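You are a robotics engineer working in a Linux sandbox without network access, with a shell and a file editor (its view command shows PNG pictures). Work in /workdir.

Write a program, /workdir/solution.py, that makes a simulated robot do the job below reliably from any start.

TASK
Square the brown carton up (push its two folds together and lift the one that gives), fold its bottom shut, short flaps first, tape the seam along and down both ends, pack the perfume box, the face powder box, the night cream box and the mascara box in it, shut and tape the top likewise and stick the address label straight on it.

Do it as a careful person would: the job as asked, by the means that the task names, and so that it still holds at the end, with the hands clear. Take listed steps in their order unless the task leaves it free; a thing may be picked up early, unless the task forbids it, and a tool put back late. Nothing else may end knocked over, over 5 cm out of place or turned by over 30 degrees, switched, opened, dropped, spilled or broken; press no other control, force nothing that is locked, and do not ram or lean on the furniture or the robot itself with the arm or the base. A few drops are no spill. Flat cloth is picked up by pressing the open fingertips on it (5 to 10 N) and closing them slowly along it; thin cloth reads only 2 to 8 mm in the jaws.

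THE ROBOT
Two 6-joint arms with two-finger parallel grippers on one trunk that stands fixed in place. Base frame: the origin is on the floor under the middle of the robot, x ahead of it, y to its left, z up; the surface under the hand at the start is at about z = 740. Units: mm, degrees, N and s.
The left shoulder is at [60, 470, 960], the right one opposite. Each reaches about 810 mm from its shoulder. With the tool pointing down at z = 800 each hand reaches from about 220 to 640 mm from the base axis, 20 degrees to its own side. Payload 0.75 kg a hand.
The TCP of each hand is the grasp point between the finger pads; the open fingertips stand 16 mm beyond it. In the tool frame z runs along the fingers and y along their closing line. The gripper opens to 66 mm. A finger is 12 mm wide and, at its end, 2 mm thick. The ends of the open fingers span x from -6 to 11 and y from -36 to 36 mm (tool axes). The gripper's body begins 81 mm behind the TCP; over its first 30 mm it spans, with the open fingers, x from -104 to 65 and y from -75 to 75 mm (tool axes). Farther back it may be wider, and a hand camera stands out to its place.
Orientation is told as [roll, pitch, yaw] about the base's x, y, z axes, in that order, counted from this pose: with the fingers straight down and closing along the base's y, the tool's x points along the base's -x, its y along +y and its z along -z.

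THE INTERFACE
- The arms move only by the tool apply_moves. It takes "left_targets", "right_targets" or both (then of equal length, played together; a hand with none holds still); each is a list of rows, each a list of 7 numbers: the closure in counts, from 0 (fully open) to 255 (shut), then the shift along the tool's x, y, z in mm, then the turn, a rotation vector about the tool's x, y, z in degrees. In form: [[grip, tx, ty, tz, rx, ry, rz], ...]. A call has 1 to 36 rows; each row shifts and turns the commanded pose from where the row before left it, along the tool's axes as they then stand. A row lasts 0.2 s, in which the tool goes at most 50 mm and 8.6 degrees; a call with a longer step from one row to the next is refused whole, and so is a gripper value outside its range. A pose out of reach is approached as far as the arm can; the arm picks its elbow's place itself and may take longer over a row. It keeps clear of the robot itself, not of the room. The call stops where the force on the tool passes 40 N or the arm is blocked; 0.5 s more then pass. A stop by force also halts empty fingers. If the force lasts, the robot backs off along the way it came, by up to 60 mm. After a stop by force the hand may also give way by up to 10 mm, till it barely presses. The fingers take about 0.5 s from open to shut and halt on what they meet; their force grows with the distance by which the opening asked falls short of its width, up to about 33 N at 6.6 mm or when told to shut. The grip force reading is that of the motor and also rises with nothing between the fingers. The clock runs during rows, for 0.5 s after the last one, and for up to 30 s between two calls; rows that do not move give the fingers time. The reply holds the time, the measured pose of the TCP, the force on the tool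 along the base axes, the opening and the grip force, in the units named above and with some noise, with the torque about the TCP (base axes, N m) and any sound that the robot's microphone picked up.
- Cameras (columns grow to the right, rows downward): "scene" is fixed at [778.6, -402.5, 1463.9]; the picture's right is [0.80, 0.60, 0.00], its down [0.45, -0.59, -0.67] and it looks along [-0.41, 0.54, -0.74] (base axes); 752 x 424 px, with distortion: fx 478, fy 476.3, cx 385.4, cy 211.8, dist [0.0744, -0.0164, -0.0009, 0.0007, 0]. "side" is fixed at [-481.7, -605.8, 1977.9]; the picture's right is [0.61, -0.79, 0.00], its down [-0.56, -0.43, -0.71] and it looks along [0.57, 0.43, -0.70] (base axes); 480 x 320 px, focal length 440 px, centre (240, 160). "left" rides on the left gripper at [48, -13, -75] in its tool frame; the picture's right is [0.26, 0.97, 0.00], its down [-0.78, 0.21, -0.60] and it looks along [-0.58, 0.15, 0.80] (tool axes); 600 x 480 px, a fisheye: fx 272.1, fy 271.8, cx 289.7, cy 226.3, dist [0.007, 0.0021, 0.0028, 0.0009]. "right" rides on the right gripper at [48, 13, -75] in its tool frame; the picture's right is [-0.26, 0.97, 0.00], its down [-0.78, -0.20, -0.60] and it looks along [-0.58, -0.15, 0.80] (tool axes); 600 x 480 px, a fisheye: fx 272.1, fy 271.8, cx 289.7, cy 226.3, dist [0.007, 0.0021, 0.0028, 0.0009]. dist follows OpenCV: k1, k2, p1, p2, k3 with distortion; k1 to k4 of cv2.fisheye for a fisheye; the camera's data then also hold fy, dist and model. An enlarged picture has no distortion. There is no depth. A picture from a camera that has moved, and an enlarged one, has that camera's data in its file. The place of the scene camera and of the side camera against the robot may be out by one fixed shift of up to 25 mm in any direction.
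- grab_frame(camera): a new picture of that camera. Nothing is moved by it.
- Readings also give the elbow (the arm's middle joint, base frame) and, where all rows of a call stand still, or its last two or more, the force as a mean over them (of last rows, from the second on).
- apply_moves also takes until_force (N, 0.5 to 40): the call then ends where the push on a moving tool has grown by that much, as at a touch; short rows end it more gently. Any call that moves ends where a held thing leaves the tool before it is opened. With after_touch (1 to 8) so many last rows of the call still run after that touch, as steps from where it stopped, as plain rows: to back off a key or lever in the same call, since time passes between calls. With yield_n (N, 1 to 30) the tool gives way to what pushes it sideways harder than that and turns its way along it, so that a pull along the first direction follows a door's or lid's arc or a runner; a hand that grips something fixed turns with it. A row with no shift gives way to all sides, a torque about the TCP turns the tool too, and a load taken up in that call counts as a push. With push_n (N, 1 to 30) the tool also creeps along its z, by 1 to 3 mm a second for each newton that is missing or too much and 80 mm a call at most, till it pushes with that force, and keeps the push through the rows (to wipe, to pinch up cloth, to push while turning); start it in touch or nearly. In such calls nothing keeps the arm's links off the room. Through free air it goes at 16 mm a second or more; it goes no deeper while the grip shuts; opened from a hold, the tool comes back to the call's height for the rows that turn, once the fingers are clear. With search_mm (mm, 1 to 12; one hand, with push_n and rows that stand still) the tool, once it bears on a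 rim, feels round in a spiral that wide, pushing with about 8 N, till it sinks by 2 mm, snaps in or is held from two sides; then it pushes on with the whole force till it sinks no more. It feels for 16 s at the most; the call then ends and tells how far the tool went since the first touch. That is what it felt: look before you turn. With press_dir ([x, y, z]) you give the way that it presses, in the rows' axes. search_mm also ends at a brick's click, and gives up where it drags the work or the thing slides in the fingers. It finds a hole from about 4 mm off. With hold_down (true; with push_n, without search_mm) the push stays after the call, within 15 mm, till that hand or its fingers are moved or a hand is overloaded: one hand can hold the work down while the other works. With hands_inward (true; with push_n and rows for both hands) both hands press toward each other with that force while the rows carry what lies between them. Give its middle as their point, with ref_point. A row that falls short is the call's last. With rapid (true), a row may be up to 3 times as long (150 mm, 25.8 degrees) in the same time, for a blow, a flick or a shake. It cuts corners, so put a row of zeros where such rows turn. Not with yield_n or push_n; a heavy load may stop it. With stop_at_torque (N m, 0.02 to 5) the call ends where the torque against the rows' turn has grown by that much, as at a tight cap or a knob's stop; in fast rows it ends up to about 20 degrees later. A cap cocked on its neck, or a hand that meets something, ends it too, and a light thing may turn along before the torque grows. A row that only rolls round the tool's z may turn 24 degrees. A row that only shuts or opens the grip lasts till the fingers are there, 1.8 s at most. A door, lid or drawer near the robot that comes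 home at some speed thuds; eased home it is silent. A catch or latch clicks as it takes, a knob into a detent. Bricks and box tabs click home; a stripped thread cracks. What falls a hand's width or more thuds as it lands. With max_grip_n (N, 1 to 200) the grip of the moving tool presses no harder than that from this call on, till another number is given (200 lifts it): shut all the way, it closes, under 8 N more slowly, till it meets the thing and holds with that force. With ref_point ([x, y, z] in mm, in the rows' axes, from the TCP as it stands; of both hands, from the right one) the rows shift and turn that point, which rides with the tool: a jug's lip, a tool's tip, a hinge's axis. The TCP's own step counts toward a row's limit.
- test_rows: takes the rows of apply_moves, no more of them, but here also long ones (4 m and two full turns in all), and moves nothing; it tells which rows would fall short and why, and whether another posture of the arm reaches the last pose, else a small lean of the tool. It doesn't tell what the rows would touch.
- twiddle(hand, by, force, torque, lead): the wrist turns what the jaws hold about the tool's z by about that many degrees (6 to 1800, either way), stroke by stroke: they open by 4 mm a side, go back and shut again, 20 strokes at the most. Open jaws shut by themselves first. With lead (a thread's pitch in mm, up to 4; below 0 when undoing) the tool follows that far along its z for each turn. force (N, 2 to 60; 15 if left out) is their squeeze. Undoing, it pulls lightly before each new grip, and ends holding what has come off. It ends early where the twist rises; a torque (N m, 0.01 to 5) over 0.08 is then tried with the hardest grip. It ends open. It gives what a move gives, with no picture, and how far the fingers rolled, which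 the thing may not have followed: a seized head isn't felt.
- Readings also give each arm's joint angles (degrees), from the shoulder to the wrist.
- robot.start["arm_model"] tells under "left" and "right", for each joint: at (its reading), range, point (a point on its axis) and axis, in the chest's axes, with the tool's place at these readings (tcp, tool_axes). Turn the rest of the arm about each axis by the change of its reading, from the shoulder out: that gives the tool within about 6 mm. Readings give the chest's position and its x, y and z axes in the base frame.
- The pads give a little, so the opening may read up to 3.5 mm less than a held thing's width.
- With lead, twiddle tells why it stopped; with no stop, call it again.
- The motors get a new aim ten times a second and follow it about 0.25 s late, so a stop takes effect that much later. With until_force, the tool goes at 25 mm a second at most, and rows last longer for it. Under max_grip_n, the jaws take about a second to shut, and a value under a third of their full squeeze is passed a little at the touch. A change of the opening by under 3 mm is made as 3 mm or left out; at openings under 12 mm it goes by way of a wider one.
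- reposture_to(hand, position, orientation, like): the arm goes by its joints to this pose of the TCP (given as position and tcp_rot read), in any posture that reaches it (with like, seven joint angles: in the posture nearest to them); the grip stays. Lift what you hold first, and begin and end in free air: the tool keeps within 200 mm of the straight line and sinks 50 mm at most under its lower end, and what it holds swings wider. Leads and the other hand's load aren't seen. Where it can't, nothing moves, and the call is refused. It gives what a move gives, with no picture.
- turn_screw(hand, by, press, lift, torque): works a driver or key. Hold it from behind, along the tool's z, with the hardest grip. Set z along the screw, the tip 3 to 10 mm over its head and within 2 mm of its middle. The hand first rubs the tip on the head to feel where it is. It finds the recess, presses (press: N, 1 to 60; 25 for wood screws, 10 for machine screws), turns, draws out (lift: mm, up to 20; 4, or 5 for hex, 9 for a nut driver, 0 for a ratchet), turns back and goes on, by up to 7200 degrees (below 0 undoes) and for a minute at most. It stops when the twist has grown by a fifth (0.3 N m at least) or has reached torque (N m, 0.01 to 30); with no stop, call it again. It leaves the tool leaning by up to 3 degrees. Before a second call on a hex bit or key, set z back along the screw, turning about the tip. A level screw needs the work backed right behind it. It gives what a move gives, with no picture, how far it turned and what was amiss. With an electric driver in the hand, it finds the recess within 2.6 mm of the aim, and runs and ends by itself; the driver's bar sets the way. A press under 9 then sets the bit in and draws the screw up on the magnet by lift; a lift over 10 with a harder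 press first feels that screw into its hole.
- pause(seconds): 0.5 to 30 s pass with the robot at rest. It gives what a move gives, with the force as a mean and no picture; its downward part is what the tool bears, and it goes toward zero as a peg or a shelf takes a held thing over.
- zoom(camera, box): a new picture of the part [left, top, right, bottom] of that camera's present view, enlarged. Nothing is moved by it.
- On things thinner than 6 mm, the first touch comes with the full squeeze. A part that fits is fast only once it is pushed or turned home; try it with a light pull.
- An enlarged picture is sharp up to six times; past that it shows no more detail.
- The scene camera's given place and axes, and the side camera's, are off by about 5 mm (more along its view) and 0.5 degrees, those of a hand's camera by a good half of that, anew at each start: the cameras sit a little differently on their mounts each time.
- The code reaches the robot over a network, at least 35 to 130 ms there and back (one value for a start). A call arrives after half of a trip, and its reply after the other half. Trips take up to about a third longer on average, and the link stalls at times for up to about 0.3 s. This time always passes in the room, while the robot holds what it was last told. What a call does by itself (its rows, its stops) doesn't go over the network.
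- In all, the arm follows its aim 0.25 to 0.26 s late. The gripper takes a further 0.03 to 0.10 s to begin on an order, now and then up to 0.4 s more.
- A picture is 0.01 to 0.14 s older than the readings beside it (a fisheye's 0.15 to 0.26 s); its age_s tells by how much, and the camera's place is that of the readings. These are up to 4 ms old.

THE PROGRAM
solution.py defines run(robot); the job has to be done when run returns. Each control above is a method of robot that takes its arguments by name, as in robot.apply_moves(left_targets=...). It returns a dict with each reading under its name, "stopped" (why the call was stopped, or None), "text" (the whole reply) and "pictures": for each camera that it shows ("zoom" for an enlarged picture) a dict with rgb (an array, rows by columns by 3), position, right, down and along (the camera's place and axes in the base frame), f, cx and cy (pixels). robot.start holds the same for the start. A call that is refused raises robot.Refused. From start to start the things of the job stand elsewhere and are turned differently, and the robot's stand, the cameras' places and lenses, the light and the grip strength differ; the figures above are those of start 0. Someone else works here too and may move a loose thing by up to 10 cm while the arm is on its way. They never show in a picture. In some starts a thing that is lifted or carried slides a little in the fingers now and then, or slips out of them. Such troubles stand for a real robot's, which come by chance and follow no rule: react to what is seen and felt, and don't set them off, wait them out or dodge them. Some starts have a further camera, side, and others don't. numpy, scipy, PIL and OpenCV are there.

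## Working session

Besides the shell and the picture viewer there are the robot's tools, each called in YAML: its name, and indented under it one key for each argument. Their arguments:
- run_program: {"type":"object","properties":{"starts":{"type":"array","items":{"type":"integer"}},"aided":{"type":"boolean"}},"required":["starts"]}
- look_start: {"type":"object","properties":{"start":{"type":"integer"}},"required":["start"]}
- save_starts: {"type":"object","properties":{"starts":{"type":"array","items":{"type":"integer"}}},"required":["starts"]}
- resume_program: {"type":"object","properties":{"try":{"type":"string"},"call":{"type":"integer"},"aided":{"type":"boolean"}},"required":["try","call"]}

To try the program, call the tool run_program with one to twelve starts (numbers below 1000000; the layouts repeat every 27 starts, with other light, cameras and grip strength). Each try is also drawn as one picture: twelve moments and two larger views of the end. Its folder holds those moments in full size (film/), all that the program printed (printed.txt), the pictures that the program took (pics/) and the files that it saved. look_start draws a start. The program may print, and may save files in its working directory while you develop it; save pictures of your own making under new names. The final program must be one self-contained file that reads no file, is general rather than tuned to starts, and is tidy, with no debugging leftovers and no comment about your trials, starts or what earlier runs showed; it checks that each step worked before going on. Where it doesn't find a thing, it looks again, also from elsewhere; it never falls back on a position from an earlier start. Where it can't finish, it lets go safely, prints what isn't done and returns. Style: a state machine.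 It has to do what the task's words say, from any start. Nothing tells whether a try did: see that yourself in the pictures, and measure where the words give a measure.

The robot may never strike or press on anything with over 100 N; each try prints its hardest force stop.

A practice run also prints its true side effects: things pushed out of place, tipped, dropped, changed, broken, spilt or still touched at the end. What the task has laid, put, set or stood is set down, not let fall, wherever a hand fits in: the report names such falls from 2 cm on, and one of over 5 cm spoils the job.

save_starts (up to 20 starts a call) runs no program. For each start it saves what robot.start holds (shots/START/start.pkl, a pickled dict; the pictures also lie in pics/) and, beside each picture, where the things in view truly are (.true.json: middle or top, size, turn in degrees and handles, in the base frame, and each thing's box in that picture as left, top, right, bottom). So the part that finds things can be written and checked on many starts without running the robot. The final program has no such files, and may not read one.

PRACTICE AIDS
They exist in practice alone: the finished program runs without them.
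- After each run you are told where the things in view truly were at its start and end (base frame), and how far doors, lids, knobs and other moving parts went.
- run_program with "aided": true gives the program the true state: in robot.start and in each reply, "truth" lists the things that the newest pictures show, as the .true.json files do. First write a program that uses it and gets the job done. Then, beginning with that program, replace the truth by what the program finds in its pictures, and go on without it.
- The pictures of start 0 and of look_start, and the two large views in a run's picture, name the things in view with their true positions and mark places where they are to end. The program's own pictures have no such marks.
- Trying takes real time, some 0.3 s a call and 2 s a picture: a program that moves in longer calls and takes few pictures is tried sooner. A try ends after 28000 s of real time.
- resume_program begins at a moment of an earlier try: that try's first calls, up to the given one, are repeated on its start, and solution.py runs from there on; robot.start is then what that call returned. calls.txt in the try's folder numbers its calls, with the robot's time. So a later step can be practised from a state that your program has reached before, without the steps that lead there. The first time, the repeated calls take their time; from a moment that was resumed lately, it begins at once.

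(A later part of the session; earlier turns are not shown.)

```bash
cd /workdir; cat dev/p_4scout.py dev/harness.py
```

```text
# ---------------------------------------------------------------- finding things

BOXES = {"perfume box": ("purple", vec(80, 46, 34)), "night cream box": ("blue", vec(50, 50, 36)),
         "face powder box": ("pink", vec(54, 54, 24)), "mascara box": ("grey", vec(85, 24, 22))}
LABEL, LABEL_Z = vec(40, 60, 0.2), TABLE + 75.5      # its x points off the feeder
GUN_Z = TABLE + 29      # the gun's frame: at its handle, x toward the nose, z up as it lies
AREA = vec(200, -560), vec(640, 1280)      # the part of the table that is mapped: corner and extent
PARK = vec(0, -20, 100, 0, 80, 0)
SURVEY = [(30, 60, 150), (30, 120, 120), (45, 90, -30), (45, 120, -30), (15, 150, -90),      # tilt, azimuth, roll
          (30, 150, -150), (30, -150, 180), (45, 180, 30)]
BESIDE = [(400, 320, 20, 150), (570, 320, 20, 150), (460, 500, 20, -150), (430, 580, 10, 180, -80), (620, 580, 15, 180, -80)]
MISFIT = vec(1, 0.7, 0.8, 2, 1.2, 4, 2, 2, 2, 0.25, 0.25, 0.25)      # usual size of joint offsets and camera skew


def find_flat(sight):
    """The flat carton in a single picture: (x, y, yaw), the edges found and the share of them that agrees."""
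    points = level(*AREA, 6.0, TABLE + 8)
    guess, _ = scan(sight.shows("card", points) - sight.shows("table", points), AREA[0], 6.0, (230, 340), ring=25)

    def shape(x):
        return flat_carton(lying(x, TABLE + x[3]) @ Pose(R=rot((x[4], x[5], 0))))

    x, share, _ = fit([sight], shape, np.r_[guess, 0, 0, 0], (20, 20, 8, 15, 4, 4), "card", (20, 12, 6, 3))
    return x[:3], Match(sight, shape(x), "card", 3), share


def turn_to_slit(sights, place):
    """Of the two ways round of the flat carton, the one whose dark slits the pictures show."""
    line = vec([(x, 30, 8) for x in (-105, -90, -75, -60, 60, 75, 90, 105)])
    across = line[:, None] + np.arange(-5, 6)[:, None] * EY

    def darkness(yaw):
        shades = [s.pick(s.tone, s.project(lying((*place[:2], yaw)) @ across))[..., 2] for s in sights]
        return np.median([np.ptp(shade, axis=1) for shade in shades])

    return vec(*place[:2], wrap(max((place[2], place[2] + 180), key=darkness)))


def search_carton(sights, shape, guess):
    """The numbers for a shape of the carton, moved and turned to where the pictures show card and no table."""
    x = vec(guess)
    points = lying(x).inv() @ balls_of(shape(x))[::3, :3]

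    def worth(place):
        there = lying(place) @ points
        return sum(np.mean(s.shows("card", there) - 4 * s.shows("table", there)) for s in sights)

    for pitch in (24.0, 8.0, 3.0):
        x[:3] = max((x[:3] + vec(step) * (pitch, pitch, pitch / 3) for step in product(range(-5, 6), repeat=3)
                     if pitch > 20 or np.abs(step).max() < 3), key=worth)
    return x


def calibrate(arms, sights):
    """Find the arms' joint offsets and camera skews from pictures of the flat carton.

    Returns the carton's place and, for each picture, the share of its outline that agrees."""
    places, matches, _ = zip(*[find_flat(s) for s in sights])
    yaws = vec(places)[:, 2]
    middle = min(yaws, key=lambda yaw: np.abs(wrap(yaws - yaw, 180)).sum())
    place = vec(*np.median(places, 0)[:2], middle)
    same_way = np.abs(wrap(yaws - middle)) < 90

    def settle(p):
        for arm, misfit in zip(arms, p[3:].reshape(2, 12) * MISFIT):
            arm.offset, arm.skew = np.split(misfit, 2)
        for s in sights:
            s.place()
        return [corners(flat_carton(lying(place + p[:3] + (0, 0, turn)))) for turn in (180, 0)]

    def residuals(p, scale):
        ways = settle(p)
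        return np.concatenate([softened(m.misses(ways[int(way)]), scale) / 2.5 for m, way in zip(matches, same_way)] + [p[3:]])

    p = np.zeros(27)
    for scale in (3.0, 1.5, 1.0):
        p = least_squares(residuals, p, args=(scale,), max_nfev=15).x
        settle(p)
        place, p[:3] = turn_to_slit(sights, place + p[:3]), 0
        shape, same_way = flat_carton(lying(place)), np.ones(len(sights), bool)
        matches = [Match(s, shape, "card", 3) for s in sights]
    return place, vec([np.sum(np.abs(m.misses(corners(shape))) < 1.5) / (len(m.a) + m.doubts + 10) for m in matches])


def table_ends(sights):
    """The x of the table's near edge and the y of its left end."""
    floor = level(*AREA, 4.0, TABLE)
    bare = solid(sights, floor, 2) == 0
    near = np.percentile(bare[:, np.abs(floor[0, :, 1]) < 400].argmax(0), 25)
    left = np.percentile(bare[int(near) + 5:int(near) + 80, ::-1].argmax(1), 15)
    return AREA[0][0] + 4 * near, floor[0, -1, 1] - 4 * left


def wall_beyond(end):
    return Block(Pose((500, end + 115, 1000)), (2000, 200, 1000))


class Clutter:
    """All else on the table: what no picture could see through."""

    PITCH, LOW = 8.0, 112.0

    def __init__(self, sights, known, edge, end):
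        floor = level(*AREA, self.PITCH, TABLE)
        taken = (solid(sights, floor, 2) > 0) & (floor[..., 0] > edge + 12) & (floor[..., 1] < end - 12)
        for block in known:
            taken &= block.distance(floor * (1, 1, 0) + (0, 0, block.pose.p[2])) > 6 + 0.4 * block.size[2]
        taken, height = binary_opening(taken, np.ones((2, 2))), np.zeros(taken.shape)
        for z in np.arange(8, self.LOW + 1, 8):
            taken &= solid(sights, floor + z * EZ, 2) > 0
            height[taken] = z + 4
        for i in range(1, len(height)):      # what is taller, like the poster, leans back
            height[i, taken[i]] = np.maximum(height[i - 1] + 2.4 * self.PITCH, 80)[taken[i]]
        self.height = height
        filled = height[..., None] > np.arange(0, 400, self.PITCH)
        self.field = np.float32(distance_transform_edt(~filled) - distance_transform_edt(filled) - 0.5 + filled) * self.PITCH

    def distance(self, points):
        cells = (points - (*AREA[0], TABLE)) / self.PITCH
        beyond = np.linalg.norm(cells - np.clip(cells, 0, vec(self.field.shape) - 1), axis=-1)
        return map_coordinates(self.field, np.moveaxis(cells, -1, 0), order=1, mode="nearest") + beyond * self.PITCH


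def box_block(name, place, z=TABLE):
    size = BOXES[name][1]
    return Block(lying(place, z + size[2] / 2), size)


def fit_box(name, sights, guess, z=TABLE):
    """Fit a box that stands on the table or, higher up, on the carton."""
    ground = "table" if z == TABLE else "card"
    return fit(sights, lambda x: [box_block(name, x, z)], guess, (10, 10, 15), "not " + ground, (9, 5, 3), 4.0, ground)


def find_box(name, sights, others, area):
    """Search the pictures for a box; returns its place and the share of its outline that agrees."""
    colour, size = BOXES[name]
    points = level(*area, 3.0, TABLE + size[2] / 2)
    votes = np.mean([s.shows(colour, points) for s in sights], 0)
    body = solid(sights, points) * (1 - solid(sights, points + (size[2] / 2 + 32) * EZ))
    for block in others:
        body *= block.distance(points * (1, 1, 0) + (0, 0, block.pose.p[2])) > 4
    score, best = body * (0.3 + np.minimum(2 * votes, 1)), (None, 0.0)
    for _ in range(3):
        guess, _ = scan(np.float32(score), area[0], 3.0, size[:2])
        place, share, _ = fit_box(name, sights, guess)
        inside = box_block(name, place).distance(points) < 0
        if votes[inside].sum() > 0.1 * inside.sum() and share > best[1]:
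            best = place, share
        if best[1] > 0.75:
            break
        score[box_block(name, guess).distance(points) < 5] = 0
    return best


def fit_label(sights, guess, z=LABEL_Z, reaches=(8, 5, 3)):
    return fit(sights, lambda x: [Block(lying(x, z), LABEL)], guess, (8, 8, 10), "white", reaches, 3.0, "not white")


def feeder_block(label):
    return Block(lying(label, TABLE + 38) @ Pose((-66, 0, 0)), (110, 120, 76))


def find_label(sights, area):
    """Search the pictures for the label that hangs over the feeder's edge."""
    points = level(*area, 3.0, LABEL_Z)
    white, dark = (np.mean([s.shows(colour, points) for s in sights], 0) for colour in ("white", "dark"))
    score = np.float32((white - 0.5 * dark) * solid(sights, points) * (1 - solid(sights, points + 45 * EZ)))
    best = None, 0.0
    for _ in range(4):
        guess, _ = scan(score, area[0], 3.0, LABEL[:2])
        score[Block(lying(guess, LABEL_Z), LABEL).distance(points) < 15] = 0
        place, share, _ = fit_label(sights, guess)
        for way in (place, place + (0, 0, 180)):
            body = feeder_block(way).pose @ level((-40, -45), (81, 91), 10.0, 10)
            if solid(sights, body, 2).mean() > 0.9 and share > best[1]:
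                best = way, share
    return best


def gun_reds(pose):
    """The red parts of the tape gun: its rounded handle and the hub of its roll."""
    handle = [Block(pose @ Pose((4, 0, 0)), (128, *section)) for section in ((21.5, 23), (17, 31), (10, 34))]
    return handle + [Block(pose @ Pose((127, 27.2, 25), rot(a * EZ)), (75.6, 15, 0.5)) for a in np.arange(0, 180, 22.5)]


def gun_blocks(pose):
    return [Block(pose @ Pose((4, 0, -6)), (130, 24, 46)), Block(pose @ Pose((127, 27, 0)), (108, 108, 58)),
            Block(pose @ Pose((205, -10, 0), rot(-45 * EZ)), (100, 45, 58))]


def fit_gun(sights, guess, reaches=(10, 6, 3)):
    return fit(sights, lambda x: gun_reds(lying(x, GUN_Z)), guess, (10, 10, 6), "red", reaches, 4.0, "not red")


def find_gun(sights, area):
    """Search the pictures for the red hub, then for the handle beside it."""
    def redness(points):
        votes = vec([s.shows("red", points) for s in sights]).sum(0)
        return np.float32(votes / (votes + 0.5 + 3 * sum(s.shows("table", points) for s in sights)))

    hub, _ = scan(redness(level(*area, 4.0, GUN_Z + 25)), area[0], 4.0, (64, 64), (0,))
    places = [place_of(lying((*hub[:2], yaw)) @ Pose((-127, -27, 0))) for yaw in range(0, 360, 3)]
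    handle = level((-55, -6), (115, 13), 6.0, 5)
    return fit_gun(sights, max(places, key=lambda x: redness(lying(x, GUN_Z) @ handle).mean()))[:2]


class Scout:
    """Takes the hand cameras to where they see."""

    def __init__(self, rig, room):
        self.rig, self.room = rig, room

    def shot(self, arm):
        self.rig.note(self.rig.robot.pause(seconds=0.5))
        return Sight(self.rig.robot.grab_frame(camera=arm.name)["pictures"][arm.name], arm)

    @staticmethod
    def looking(arm, target, distance, tilt, azimuth, roll):
        """The tool pose whose camera looks at the target past the fingertips; angles count toward the arm's own side."""
        away = rot(arm.side * azimuth * EZ) @ vec(sind(tilt), 0, cosd(tilt))
        back = rot(arm.side * roll * EZ) @ ((arm.points[1] - target) * (1, 1, 0))
        return Pose(target + distance * away, tool_axes(-away, x=back) @ rot(16 * EY)) @ Pose((-48, 13 * arm.side, 75))

    def look(self, arm, target, distance, tilt, azimuth, roll=0):
        """A picture of the target from about there, as a list; it is empty if the arm cannot get there."""
        other = self.room.partner(arm)
        for lean, swing, spin in sorted(product((0, 12, -12, 24), (0, 20, -20, 45, -45), (0, 30, -30, 70, -70)),
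                                        key=lambda change: np.abs(change) @ (2, 1.5, 1)):
            for q in arm.postures(self.looking(arm, vec(target), distance, tilt + lean, azimuth + swing, roll + spin)):
                if 20 < q[4] < 120 and q[1] < 56 and np.abs(q[[3, 5]]).max() < 165 and self.room.clearance(arm, [q], 66, other) > 25:
                    self.room.travel(arm, q, 0)
                    return [self.shot(arm)]
        return []

    def look_round(self, arms, target, views, distance=300):
        """Pictures of the target by these arms, one after the other, each of which ends parked."""
        sights = []
        self.park(*arms)
        for arm in arms:
            for view in views:
                sights += self.look(arm, target, distance, *view)
            self.park(arm)
        return sights

    def park(self, *arms):
        for arm in arms:
            if np.abs(arm.q_goal - PARK).max() > 5:
                self.room.travel(arm, PARK)

    def survey(self):
        """Pictures from all round the flat carton, and of the table to both sides."""
        self.park(*self.rig.arms)
        round_carton, beside, middle = [], [], None
        for arm in self.rig.arms:
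            for x, y, *view in BESIDE[:5 if arm.side > 0 else 3]:
                beside += self.look(arm, (x, y * arm.side, TABLE), 340, *view)
            for x, y in ((440, 60), (520, 0), (400, 200)) if middle is None else ():
                found = [find_flat(s) for s in self.look(arm, (x, y * arm.side, TABLE), 340, 25, 110)]
                if found and found[0][2] > 0.6:
                    middle = vec(*found[0][0][:2], TABLE)
                    break
            if middle is None:
                raise Trouble("the flat carton is not to be seen")
            for view in SURVEY:
                round_carton += self.look(arm, middle, 285, *view)
            self.park(arm)
        return round_carton, beside


# ---- dev only
import pickle, time, os, glob, io, traceback
np.set_printoptions(precision=1,suppress=True,linewidth=220)
Pose.__repr__=lambda s:'%s z%s y%s'%(s.p.round(1),(s.R[:,2]*100).round(),(s.R[:,1]*100).round())
class Dev:
    """wraps the robot: counts calls, keeps pictures and truth"""
    def __init__(s,robot): s.r=robot; s.start=robot.start; s.Refused=robot.Refused; s.n=0; s.T={}; s.shots=[]; s.heard=[]; s.t=0; s.said=[]
    def __getattr__(s,k):
        f=getattr(s.r,k)
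        def call(**a):
            s.n+=1; r=f(**a); s.t=r.get('time_s',s.t)
            if r.get('pictures') and r.get('truth'): s.last={t['name'].replace('brown carton','c'):t for t in r['truth']}; s.T.update(s.last)
            s.heard+=[l.replace('heard: ','') for l in r.get('text','').split('\n') if l.startswith('heard')]
            if r.get('stopped'): print('   [%d stop: %s]'%(s.n,str(r['stopped'])[:70]))
            return r
        return call
class Saver(pickle.Pickler):
    def persistent_id(s,o):
        if isinstance(o,type) and globals().get(o.__name__) is o: return o.__name__
        if isinstance(o,Dev): return 'DEV'
class Loader(pickle.Unpickler):
    def persistent_load(s,k): return globals()[k]
_sight=Sight.__init__
def sight(self,picture,arm):
    _sight(self,picture,arm)
    self.png,self.meta,self.w=cv2.imencode('.png',picture['rgb'])[1],{k:v for k,v in picture.items() if k!='rgb'},arm.width
    if 'DEV' in globals(): DEV.shots.append(dict(n=DEV.n,state=JOB.state,arm=arm.name,q=arm.q.copy(),reading=(arm.reading.p,arm.reading.R),offset=arm.offset.copy(),skew=arm.skew.copy(),width=arm.width,tone=arm.table_tone,
        meta={k:v for k,v in picture.items() if k!='rgb'},png=self.png,truth=getattr(DEV,'last',{})))
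Sight.__init__=sight
def _get(s): return s.png,s.meta,s.arm,s.q,s.mount,s.hidden.astype(bool).tobytes()[:0],s.w
def _set(s,v): s.later=v
def wake(s):
    png,meta,arm,q,mount,_,w=s.later; keep=arm.q,arm.width; arm.q,arm.width=q,w; _sight(s,dict(meta,rgb=cv2.imdecode(png,1)),arm); arm.q,arm.width=keep; s.mount=mount; s.place(); s.png,s.meta,s.w=png,meta,w
Sight.__getstate__=_get; Sight.__setstate__=_set
def heard():
    h=DEV.heard[:]; DEV.heard.clear(); return h
def TT(cams=('scene','side')):
    T={}
    for c in cams:
        try: DEV.last={}; DEV.grab_frame(camera=c); T.update(DEV.last)
        except DEV.Refused: pass
    return T
def szoom(P,half=50,cam='scene'):
    u,v=JOB.views[cam].project(vec(P)); w,h=(752,424) if cam=='scene' else (480,320); u=np.clip(u,half*1.3,w-half*1.3); v=np.clip(v,half,h-half)
    DEV.last={}; DEV.zoom(camera=cam,box=[int(u-half*1.3),int(v-half),int(u+half*1.3),int(v+half)]); return DEV.last
CP={'left wall':(101.7,0,0),'right wall':(-101.7,0,0),'back wall':(0,71.7,0)}
CV={'left bottom flap':(100,0,-42),'right bottom flap':(-100,0,-42),'left top flap':(100,0,42),'right top flap':(-100,0,42),
    'front bottom flap':(0,-70,-46),'back bottom flap':(0,70,-46),'front top flap':(0,-70,46),'back top flap':(0,70,46)}
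def cpose(T):
    A=[];B=[]
    for k,p in CP.items():
        if 'c '+k in T: A.append(p);B.append(T['c '+k]['centre'])
    for k,p in CV.items():
        if 'c '+k in T: A.append(p);B.append(T['c '+k]['pivot'])
    if 'c' in T: A.append((0,-71.7,0));B.append(T['c']['centre'])
    if len(A)<3: return Pose()
    A=vec(A);B=vec(B); R=Rotation.align_vectors(B-B.mean(0),A-A.mean(0))[0].as_matrix()
    return Pose(B.mean(0)-R@A.mean(0),R)
def flaps(T): return ' '.join('%s=%d'%(''.join(w[0] for w in n.split()[1:3]),round(float(str(t['now']).split()[0]))) for n,t in sorted(T.items()) if 'now' in t and n.startswith('c '))
def tell(tag='',T=None):
    T=TT() if T is None else T; c=cpose(T); print('  T',tag,c.p.round(),'hd %.1f up %.2f'%(wrap(place_of(c)[2],180),c.R[2,2]),flaps(T),*heard())
    return T
def truecarton(job,T):
    c=cpose(T)
    if c.R[:,2]@job.carton.R[:,2]<0: c=c@Pose(R=rot((180,0,0)))
    if c.R[:,0]@job.carton.R[:,0]<0: c=c@Pose(R=rot((0,0,180)))
    return c
def check_carton(job,T=None):
    T=T or TT(); d=job.carton.inv()@truecarton(job,T); print('  true-seen',d.p,rotvec(d.R),flaps(T))
def report(job,tag,zoom=0):
    T=TT(('side',))
    if len(T)<9: T=TT(('scene',))|T
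    if zoom: szoom(job.carton.p+(0,0,50),zoom)
    d=job.carton.inv()@truecarton(job,T); k='b' if not job.turned else 't'
    print('  R',tag,'moved',d.p.round(),rotvec(d.R).round(),*[w for w in flaps(T).split() if w[1]==k or w[:2]=='lw'],*[a.name[0]+' %s F%s w%.1f'%((job.carton.R.T@(a.pose.p-a.goal.p)).round(),(job.carton.R.T@a.force).round(),a.width) for a in job.rig.arms if a.pose.p[2]<TABLE+300],*heard())
def snapshot(job):
    b=io.BytesIO(); Saver(b).dump(job); pickle.dump((DEV.n,DEV.t,job.state,np.r_[job.left.q,job.right.q],job.start_id),open('snap_%03d.key'%DEV.n,'wb')); open('snap_%03d.job'%DEV.n,'wb').write(b.getvalue())
def restore(robot):
    q=np.r_[robot.start['left_joint angles'],robot.start['right_joint angles']][[0,1,3,4,5,6,7,8,10,11,12,13]] if 'left_joint angles' in robot.start else None
    best=None
    for f in sorted(glob.glob('/workdir/runs/*/snap_*.key'))[::-1]:
        n,t,state,qq,sid=pickle.load(open(f,'rb')); d=abs(t-robot.start['time_s'])*.3+np.abs(q-qq).sum()
        if best is None or d<best[0]-.01: best=d,f,n,t
    print('restored',best); DEV.n,DEV.t=best[2:]
    job=Loader(open(best[1][:-3]+'job','rb')).load()
    for k,v in Job(DEV).__dict__.items() if 'arm_model' in robot.start else (('troubles',Counter()),('strokes',0),('holding',dict.fromkeys(job.rig.arms))):
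        if k not in job.__dict__: setattr(job,k,dict.fromkeys(job.rig.arms) if k=='holding' else v)
    if not hasattr(job.rig,'heard'): job.rig.heard=Counter()
    if not hasattr(job,'stance'): job.stance=Pose(ON_FLAPS*EZ)
    if hasattr(job,'plan'): job.plan.__dict__.pop('slide',None)
    for x in getattr(job,'sights',[]): wake(x)
    for a in job.rig.arms:
        if not hasattr(a,'friction'): a.friction=vec(0.1, 0.65, 0.39, 0.14, 0.17, 0.17)
    return job
END=None; FIRST=None; LOUD=False
def before(job): pass
def after(job): pass
def run(robot):
    global DEV,JOB
    DEV=Dev(robot)
    if robot.start['time_s']>1: JOB=restore(robot); JOB.rig.note(robot.start)
    else:
        JOB=Job(DEV); JOB.start_id=0; JOB.views={k:View(v) for k,v in robot.start['pictures'].items()}
        for v in JOB.views.values(): v.rgb=None
    if FIRST: JOB.state=FIRST
    try:
        before(JOB)
        while JOB.state!=END and JOB.state!='done':
            t0=time.process_time(); print('== %s (call %d, %.0f s)'%(JOB.state,DEV.n,DEV.t))
            if hasattr(JOB,'advance'): JOB.advance()
            else: JOB.state=getattr(JOB,JOB.state)()
            JOB.rig.note(DEV.pause(seconds=.5)); snapshot(JOB); after(JOB)
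            if time.process_time()-t0>15: print('   cpu',round(time.process_time()-t0))
        print('== end at %s (call %d, %.0f s)'%(JOB.state,DEV.n,DEV.t))
    except Exception: print(''.join(l for l in traceback.format_exc().splitlines(1) if '^' not in l and '~~' not in l)[-600:],'call',DEV.n)
    pickle.dump(dict(shots=DEV.shots,start={k:v for k,v in robot.start.items() if k!='pictures'},offs=[(a.offset,a.skew) for a in JOB.rig.arms]),open('shots.pkl','wb')); print('-'*2100)
def chop(every=4,zoom=0,upto=99):
    """report inside Job.press"""
    press=Job.press
    def p(self,rows):
        n=max(map(len,rows.values()))
        for k,i in enumerate(range(0,n,every)):
            if k>=upto: raise KeyError
            press(self,{a:r[min(i,len(r)-1):i+every] for a,r in rows.items()}); report(self,'row %d'%(i+every),zoom)
    Job.press=p
def trueroller(job,T):
    t=T.get('red tape gun')
    if not t or not t.get('handles'): return None
    h,c=job.carton.inv()@vec([t['handles'][0],t['centre']]); d=c-h; a=np.degrees(np.arctan2(-d[2],-d[0]))
    e=gun_at(0,0,0).R@vec(93.4,17.2,0); al=a-np.degrees(np.arctan2(-e[2],-e[0]))
    r=c-gun_at(0,0,al)@vec(93.4,17.2,0); r[1]=c[1]+d[1]*1.45
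    return np.r_[r,wrap(al)]
def gunrep(job,*a,zoom=0):
    T=TT(('scene',)); L=job.left; G=job.carton.inv()@L.pose@job.gun_grip.inv(); d=job.carton.inv()@truecarton(job,T)
    print('  G',*a,'read',G@ROLLER,'%.1f'%np.degrees(np.arctan2(-G.R[2,0],-G.R[0,0])),'true',trueroller(job,T),'w',L.width,'c',d.p[:2].round(),rotvec(d.R)[2].round(),*heard())
    if zoom: szoom(job.carton@G@ROLLER,zoom)
def labelrep(job,tag,half=22):
    R=job.right; P=R.pose@vec(4,0,25) if tag not in('out','L off','end') else job.carton@LABEL_PLACE.p
    T={}
    for c in ('scene','side'):
        try: T.update(szoom(P,half if c=='scene' else half*.7,c))
        except Exception: pass
    t=T.get('address label'); print('  L',tag,'w',R.width,t and ('in tool',R.pose.inv()@vec(t['centre']),'on carton',job.carton.inv()@vec(t['centre']),'yaw %.1f'%wrap(t['yaw']-place_of(job.carton)[2]),'tilt',t['tilt'],t['size'],t.get('foot_top_z')),'dev',(R.pose.p-R.goal.p).round(),R.force,*heard())
```

View /workdir/v/poster.png

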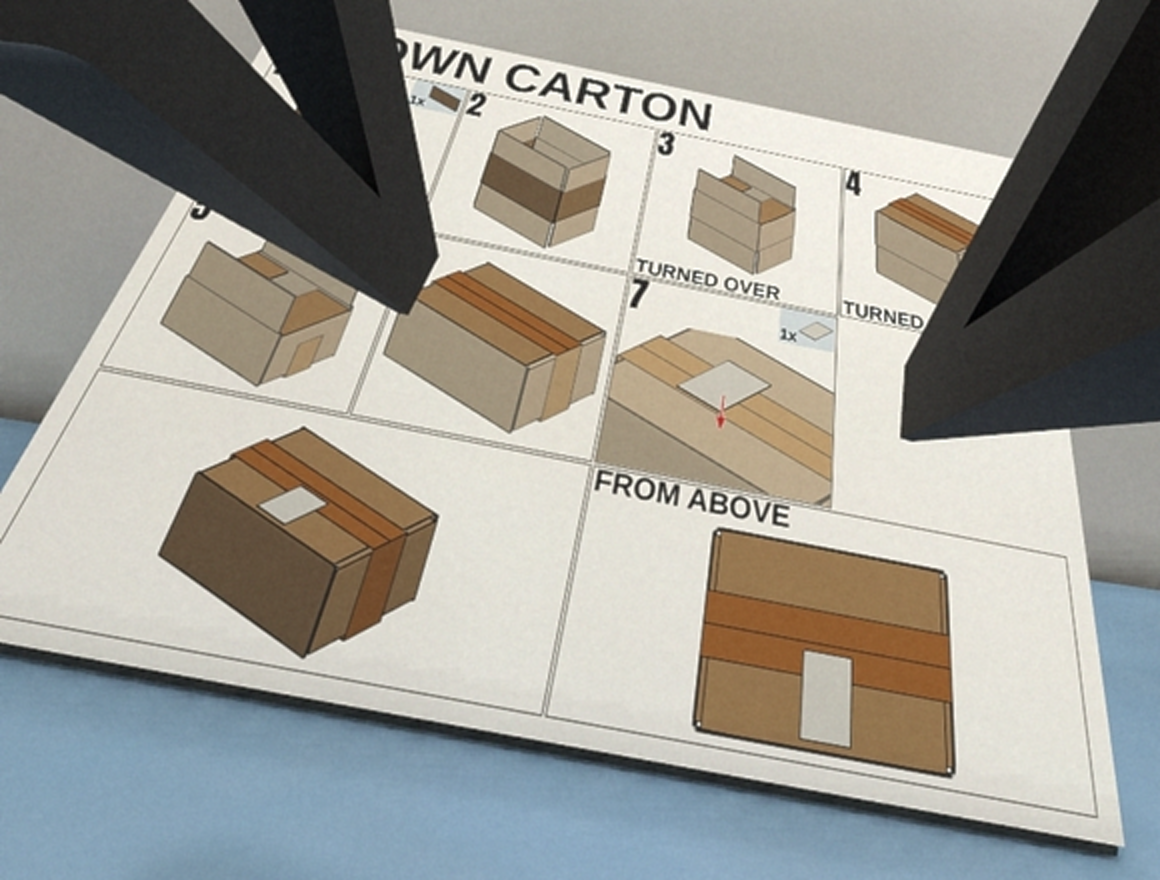

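```bash
cd /workdir; ls runs | tail -5; ls runs/105_start6 runs/105_start6/film; cat dev/geo.py
```

```text
101_start6
102_start6
103_start6
104_start6
105_start6
runs/105_start6:
calls.txt
film
film.png
pics
printed.txt
shots.pkl
snap_1014.job
snap_1014.key
snap_1048.job
snap_1048.key
snap_971.job
snap_971.key
solution.py

runs/105_start6/film:
00_1422s.png
01_1501s.png
02_1501s.png
03_1582s.png
04_1667s.png
05_1684s.png
06_1684s.png
07_1700s.png
08_1739s.png
09_1770s.png
10_1770s.png
11_1770s.png
"""offline geometry checks"""
exec(open('/workdir/dev/ol.py').read())
st=pickle.load(open('/workdir/shots/1/start.pkl','rb'))
class RB: start=st
g=Rig(RB); L,R=g.arms; room=Room(g)
def hand(pose,w,notip=0):
    f=fingers(w); f=np.vstack([f,(f[8:]+f[:-8])/2]); return placed(pose,np.vstack([PALM,f[f[:,2]<16-notip]]))
NAMES=[a+b for a in 'RFLN' for b in('wall','up','dn')]
def cgap(blocks,pose,w,but=()):
    b=hand(pose,w); d={n:gap(k,b) for n,k in zip(NAMES,blocks)}
    k=min((n for n in d if n not in but),key=d.get); 
    return '%s %.0f'%(k,d[k])+''.join(' [%s %.0f]'%(n,gap(blocks[NAMES.index(n)],hand(pose,w,15))) for n in but)
def hh(pl,wl,pr,wr):
    a,b=hand(pl,wl),hand(pr,wr); return round((cdist(a[:,:3],b[:,:3])-a[:,3:]-b[:,3]).min())
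def ent(a,ways):
    e=a.entries(dense(ways)); return 'slack %d '%min(a.slack(w) for w in ways)+' | '.join('%s..%s room %d'%(q.min(0).round().astype(int),q.max(0).round().astype(int),room.clearance(a,q,30,None,('table',))) for q in e)
```

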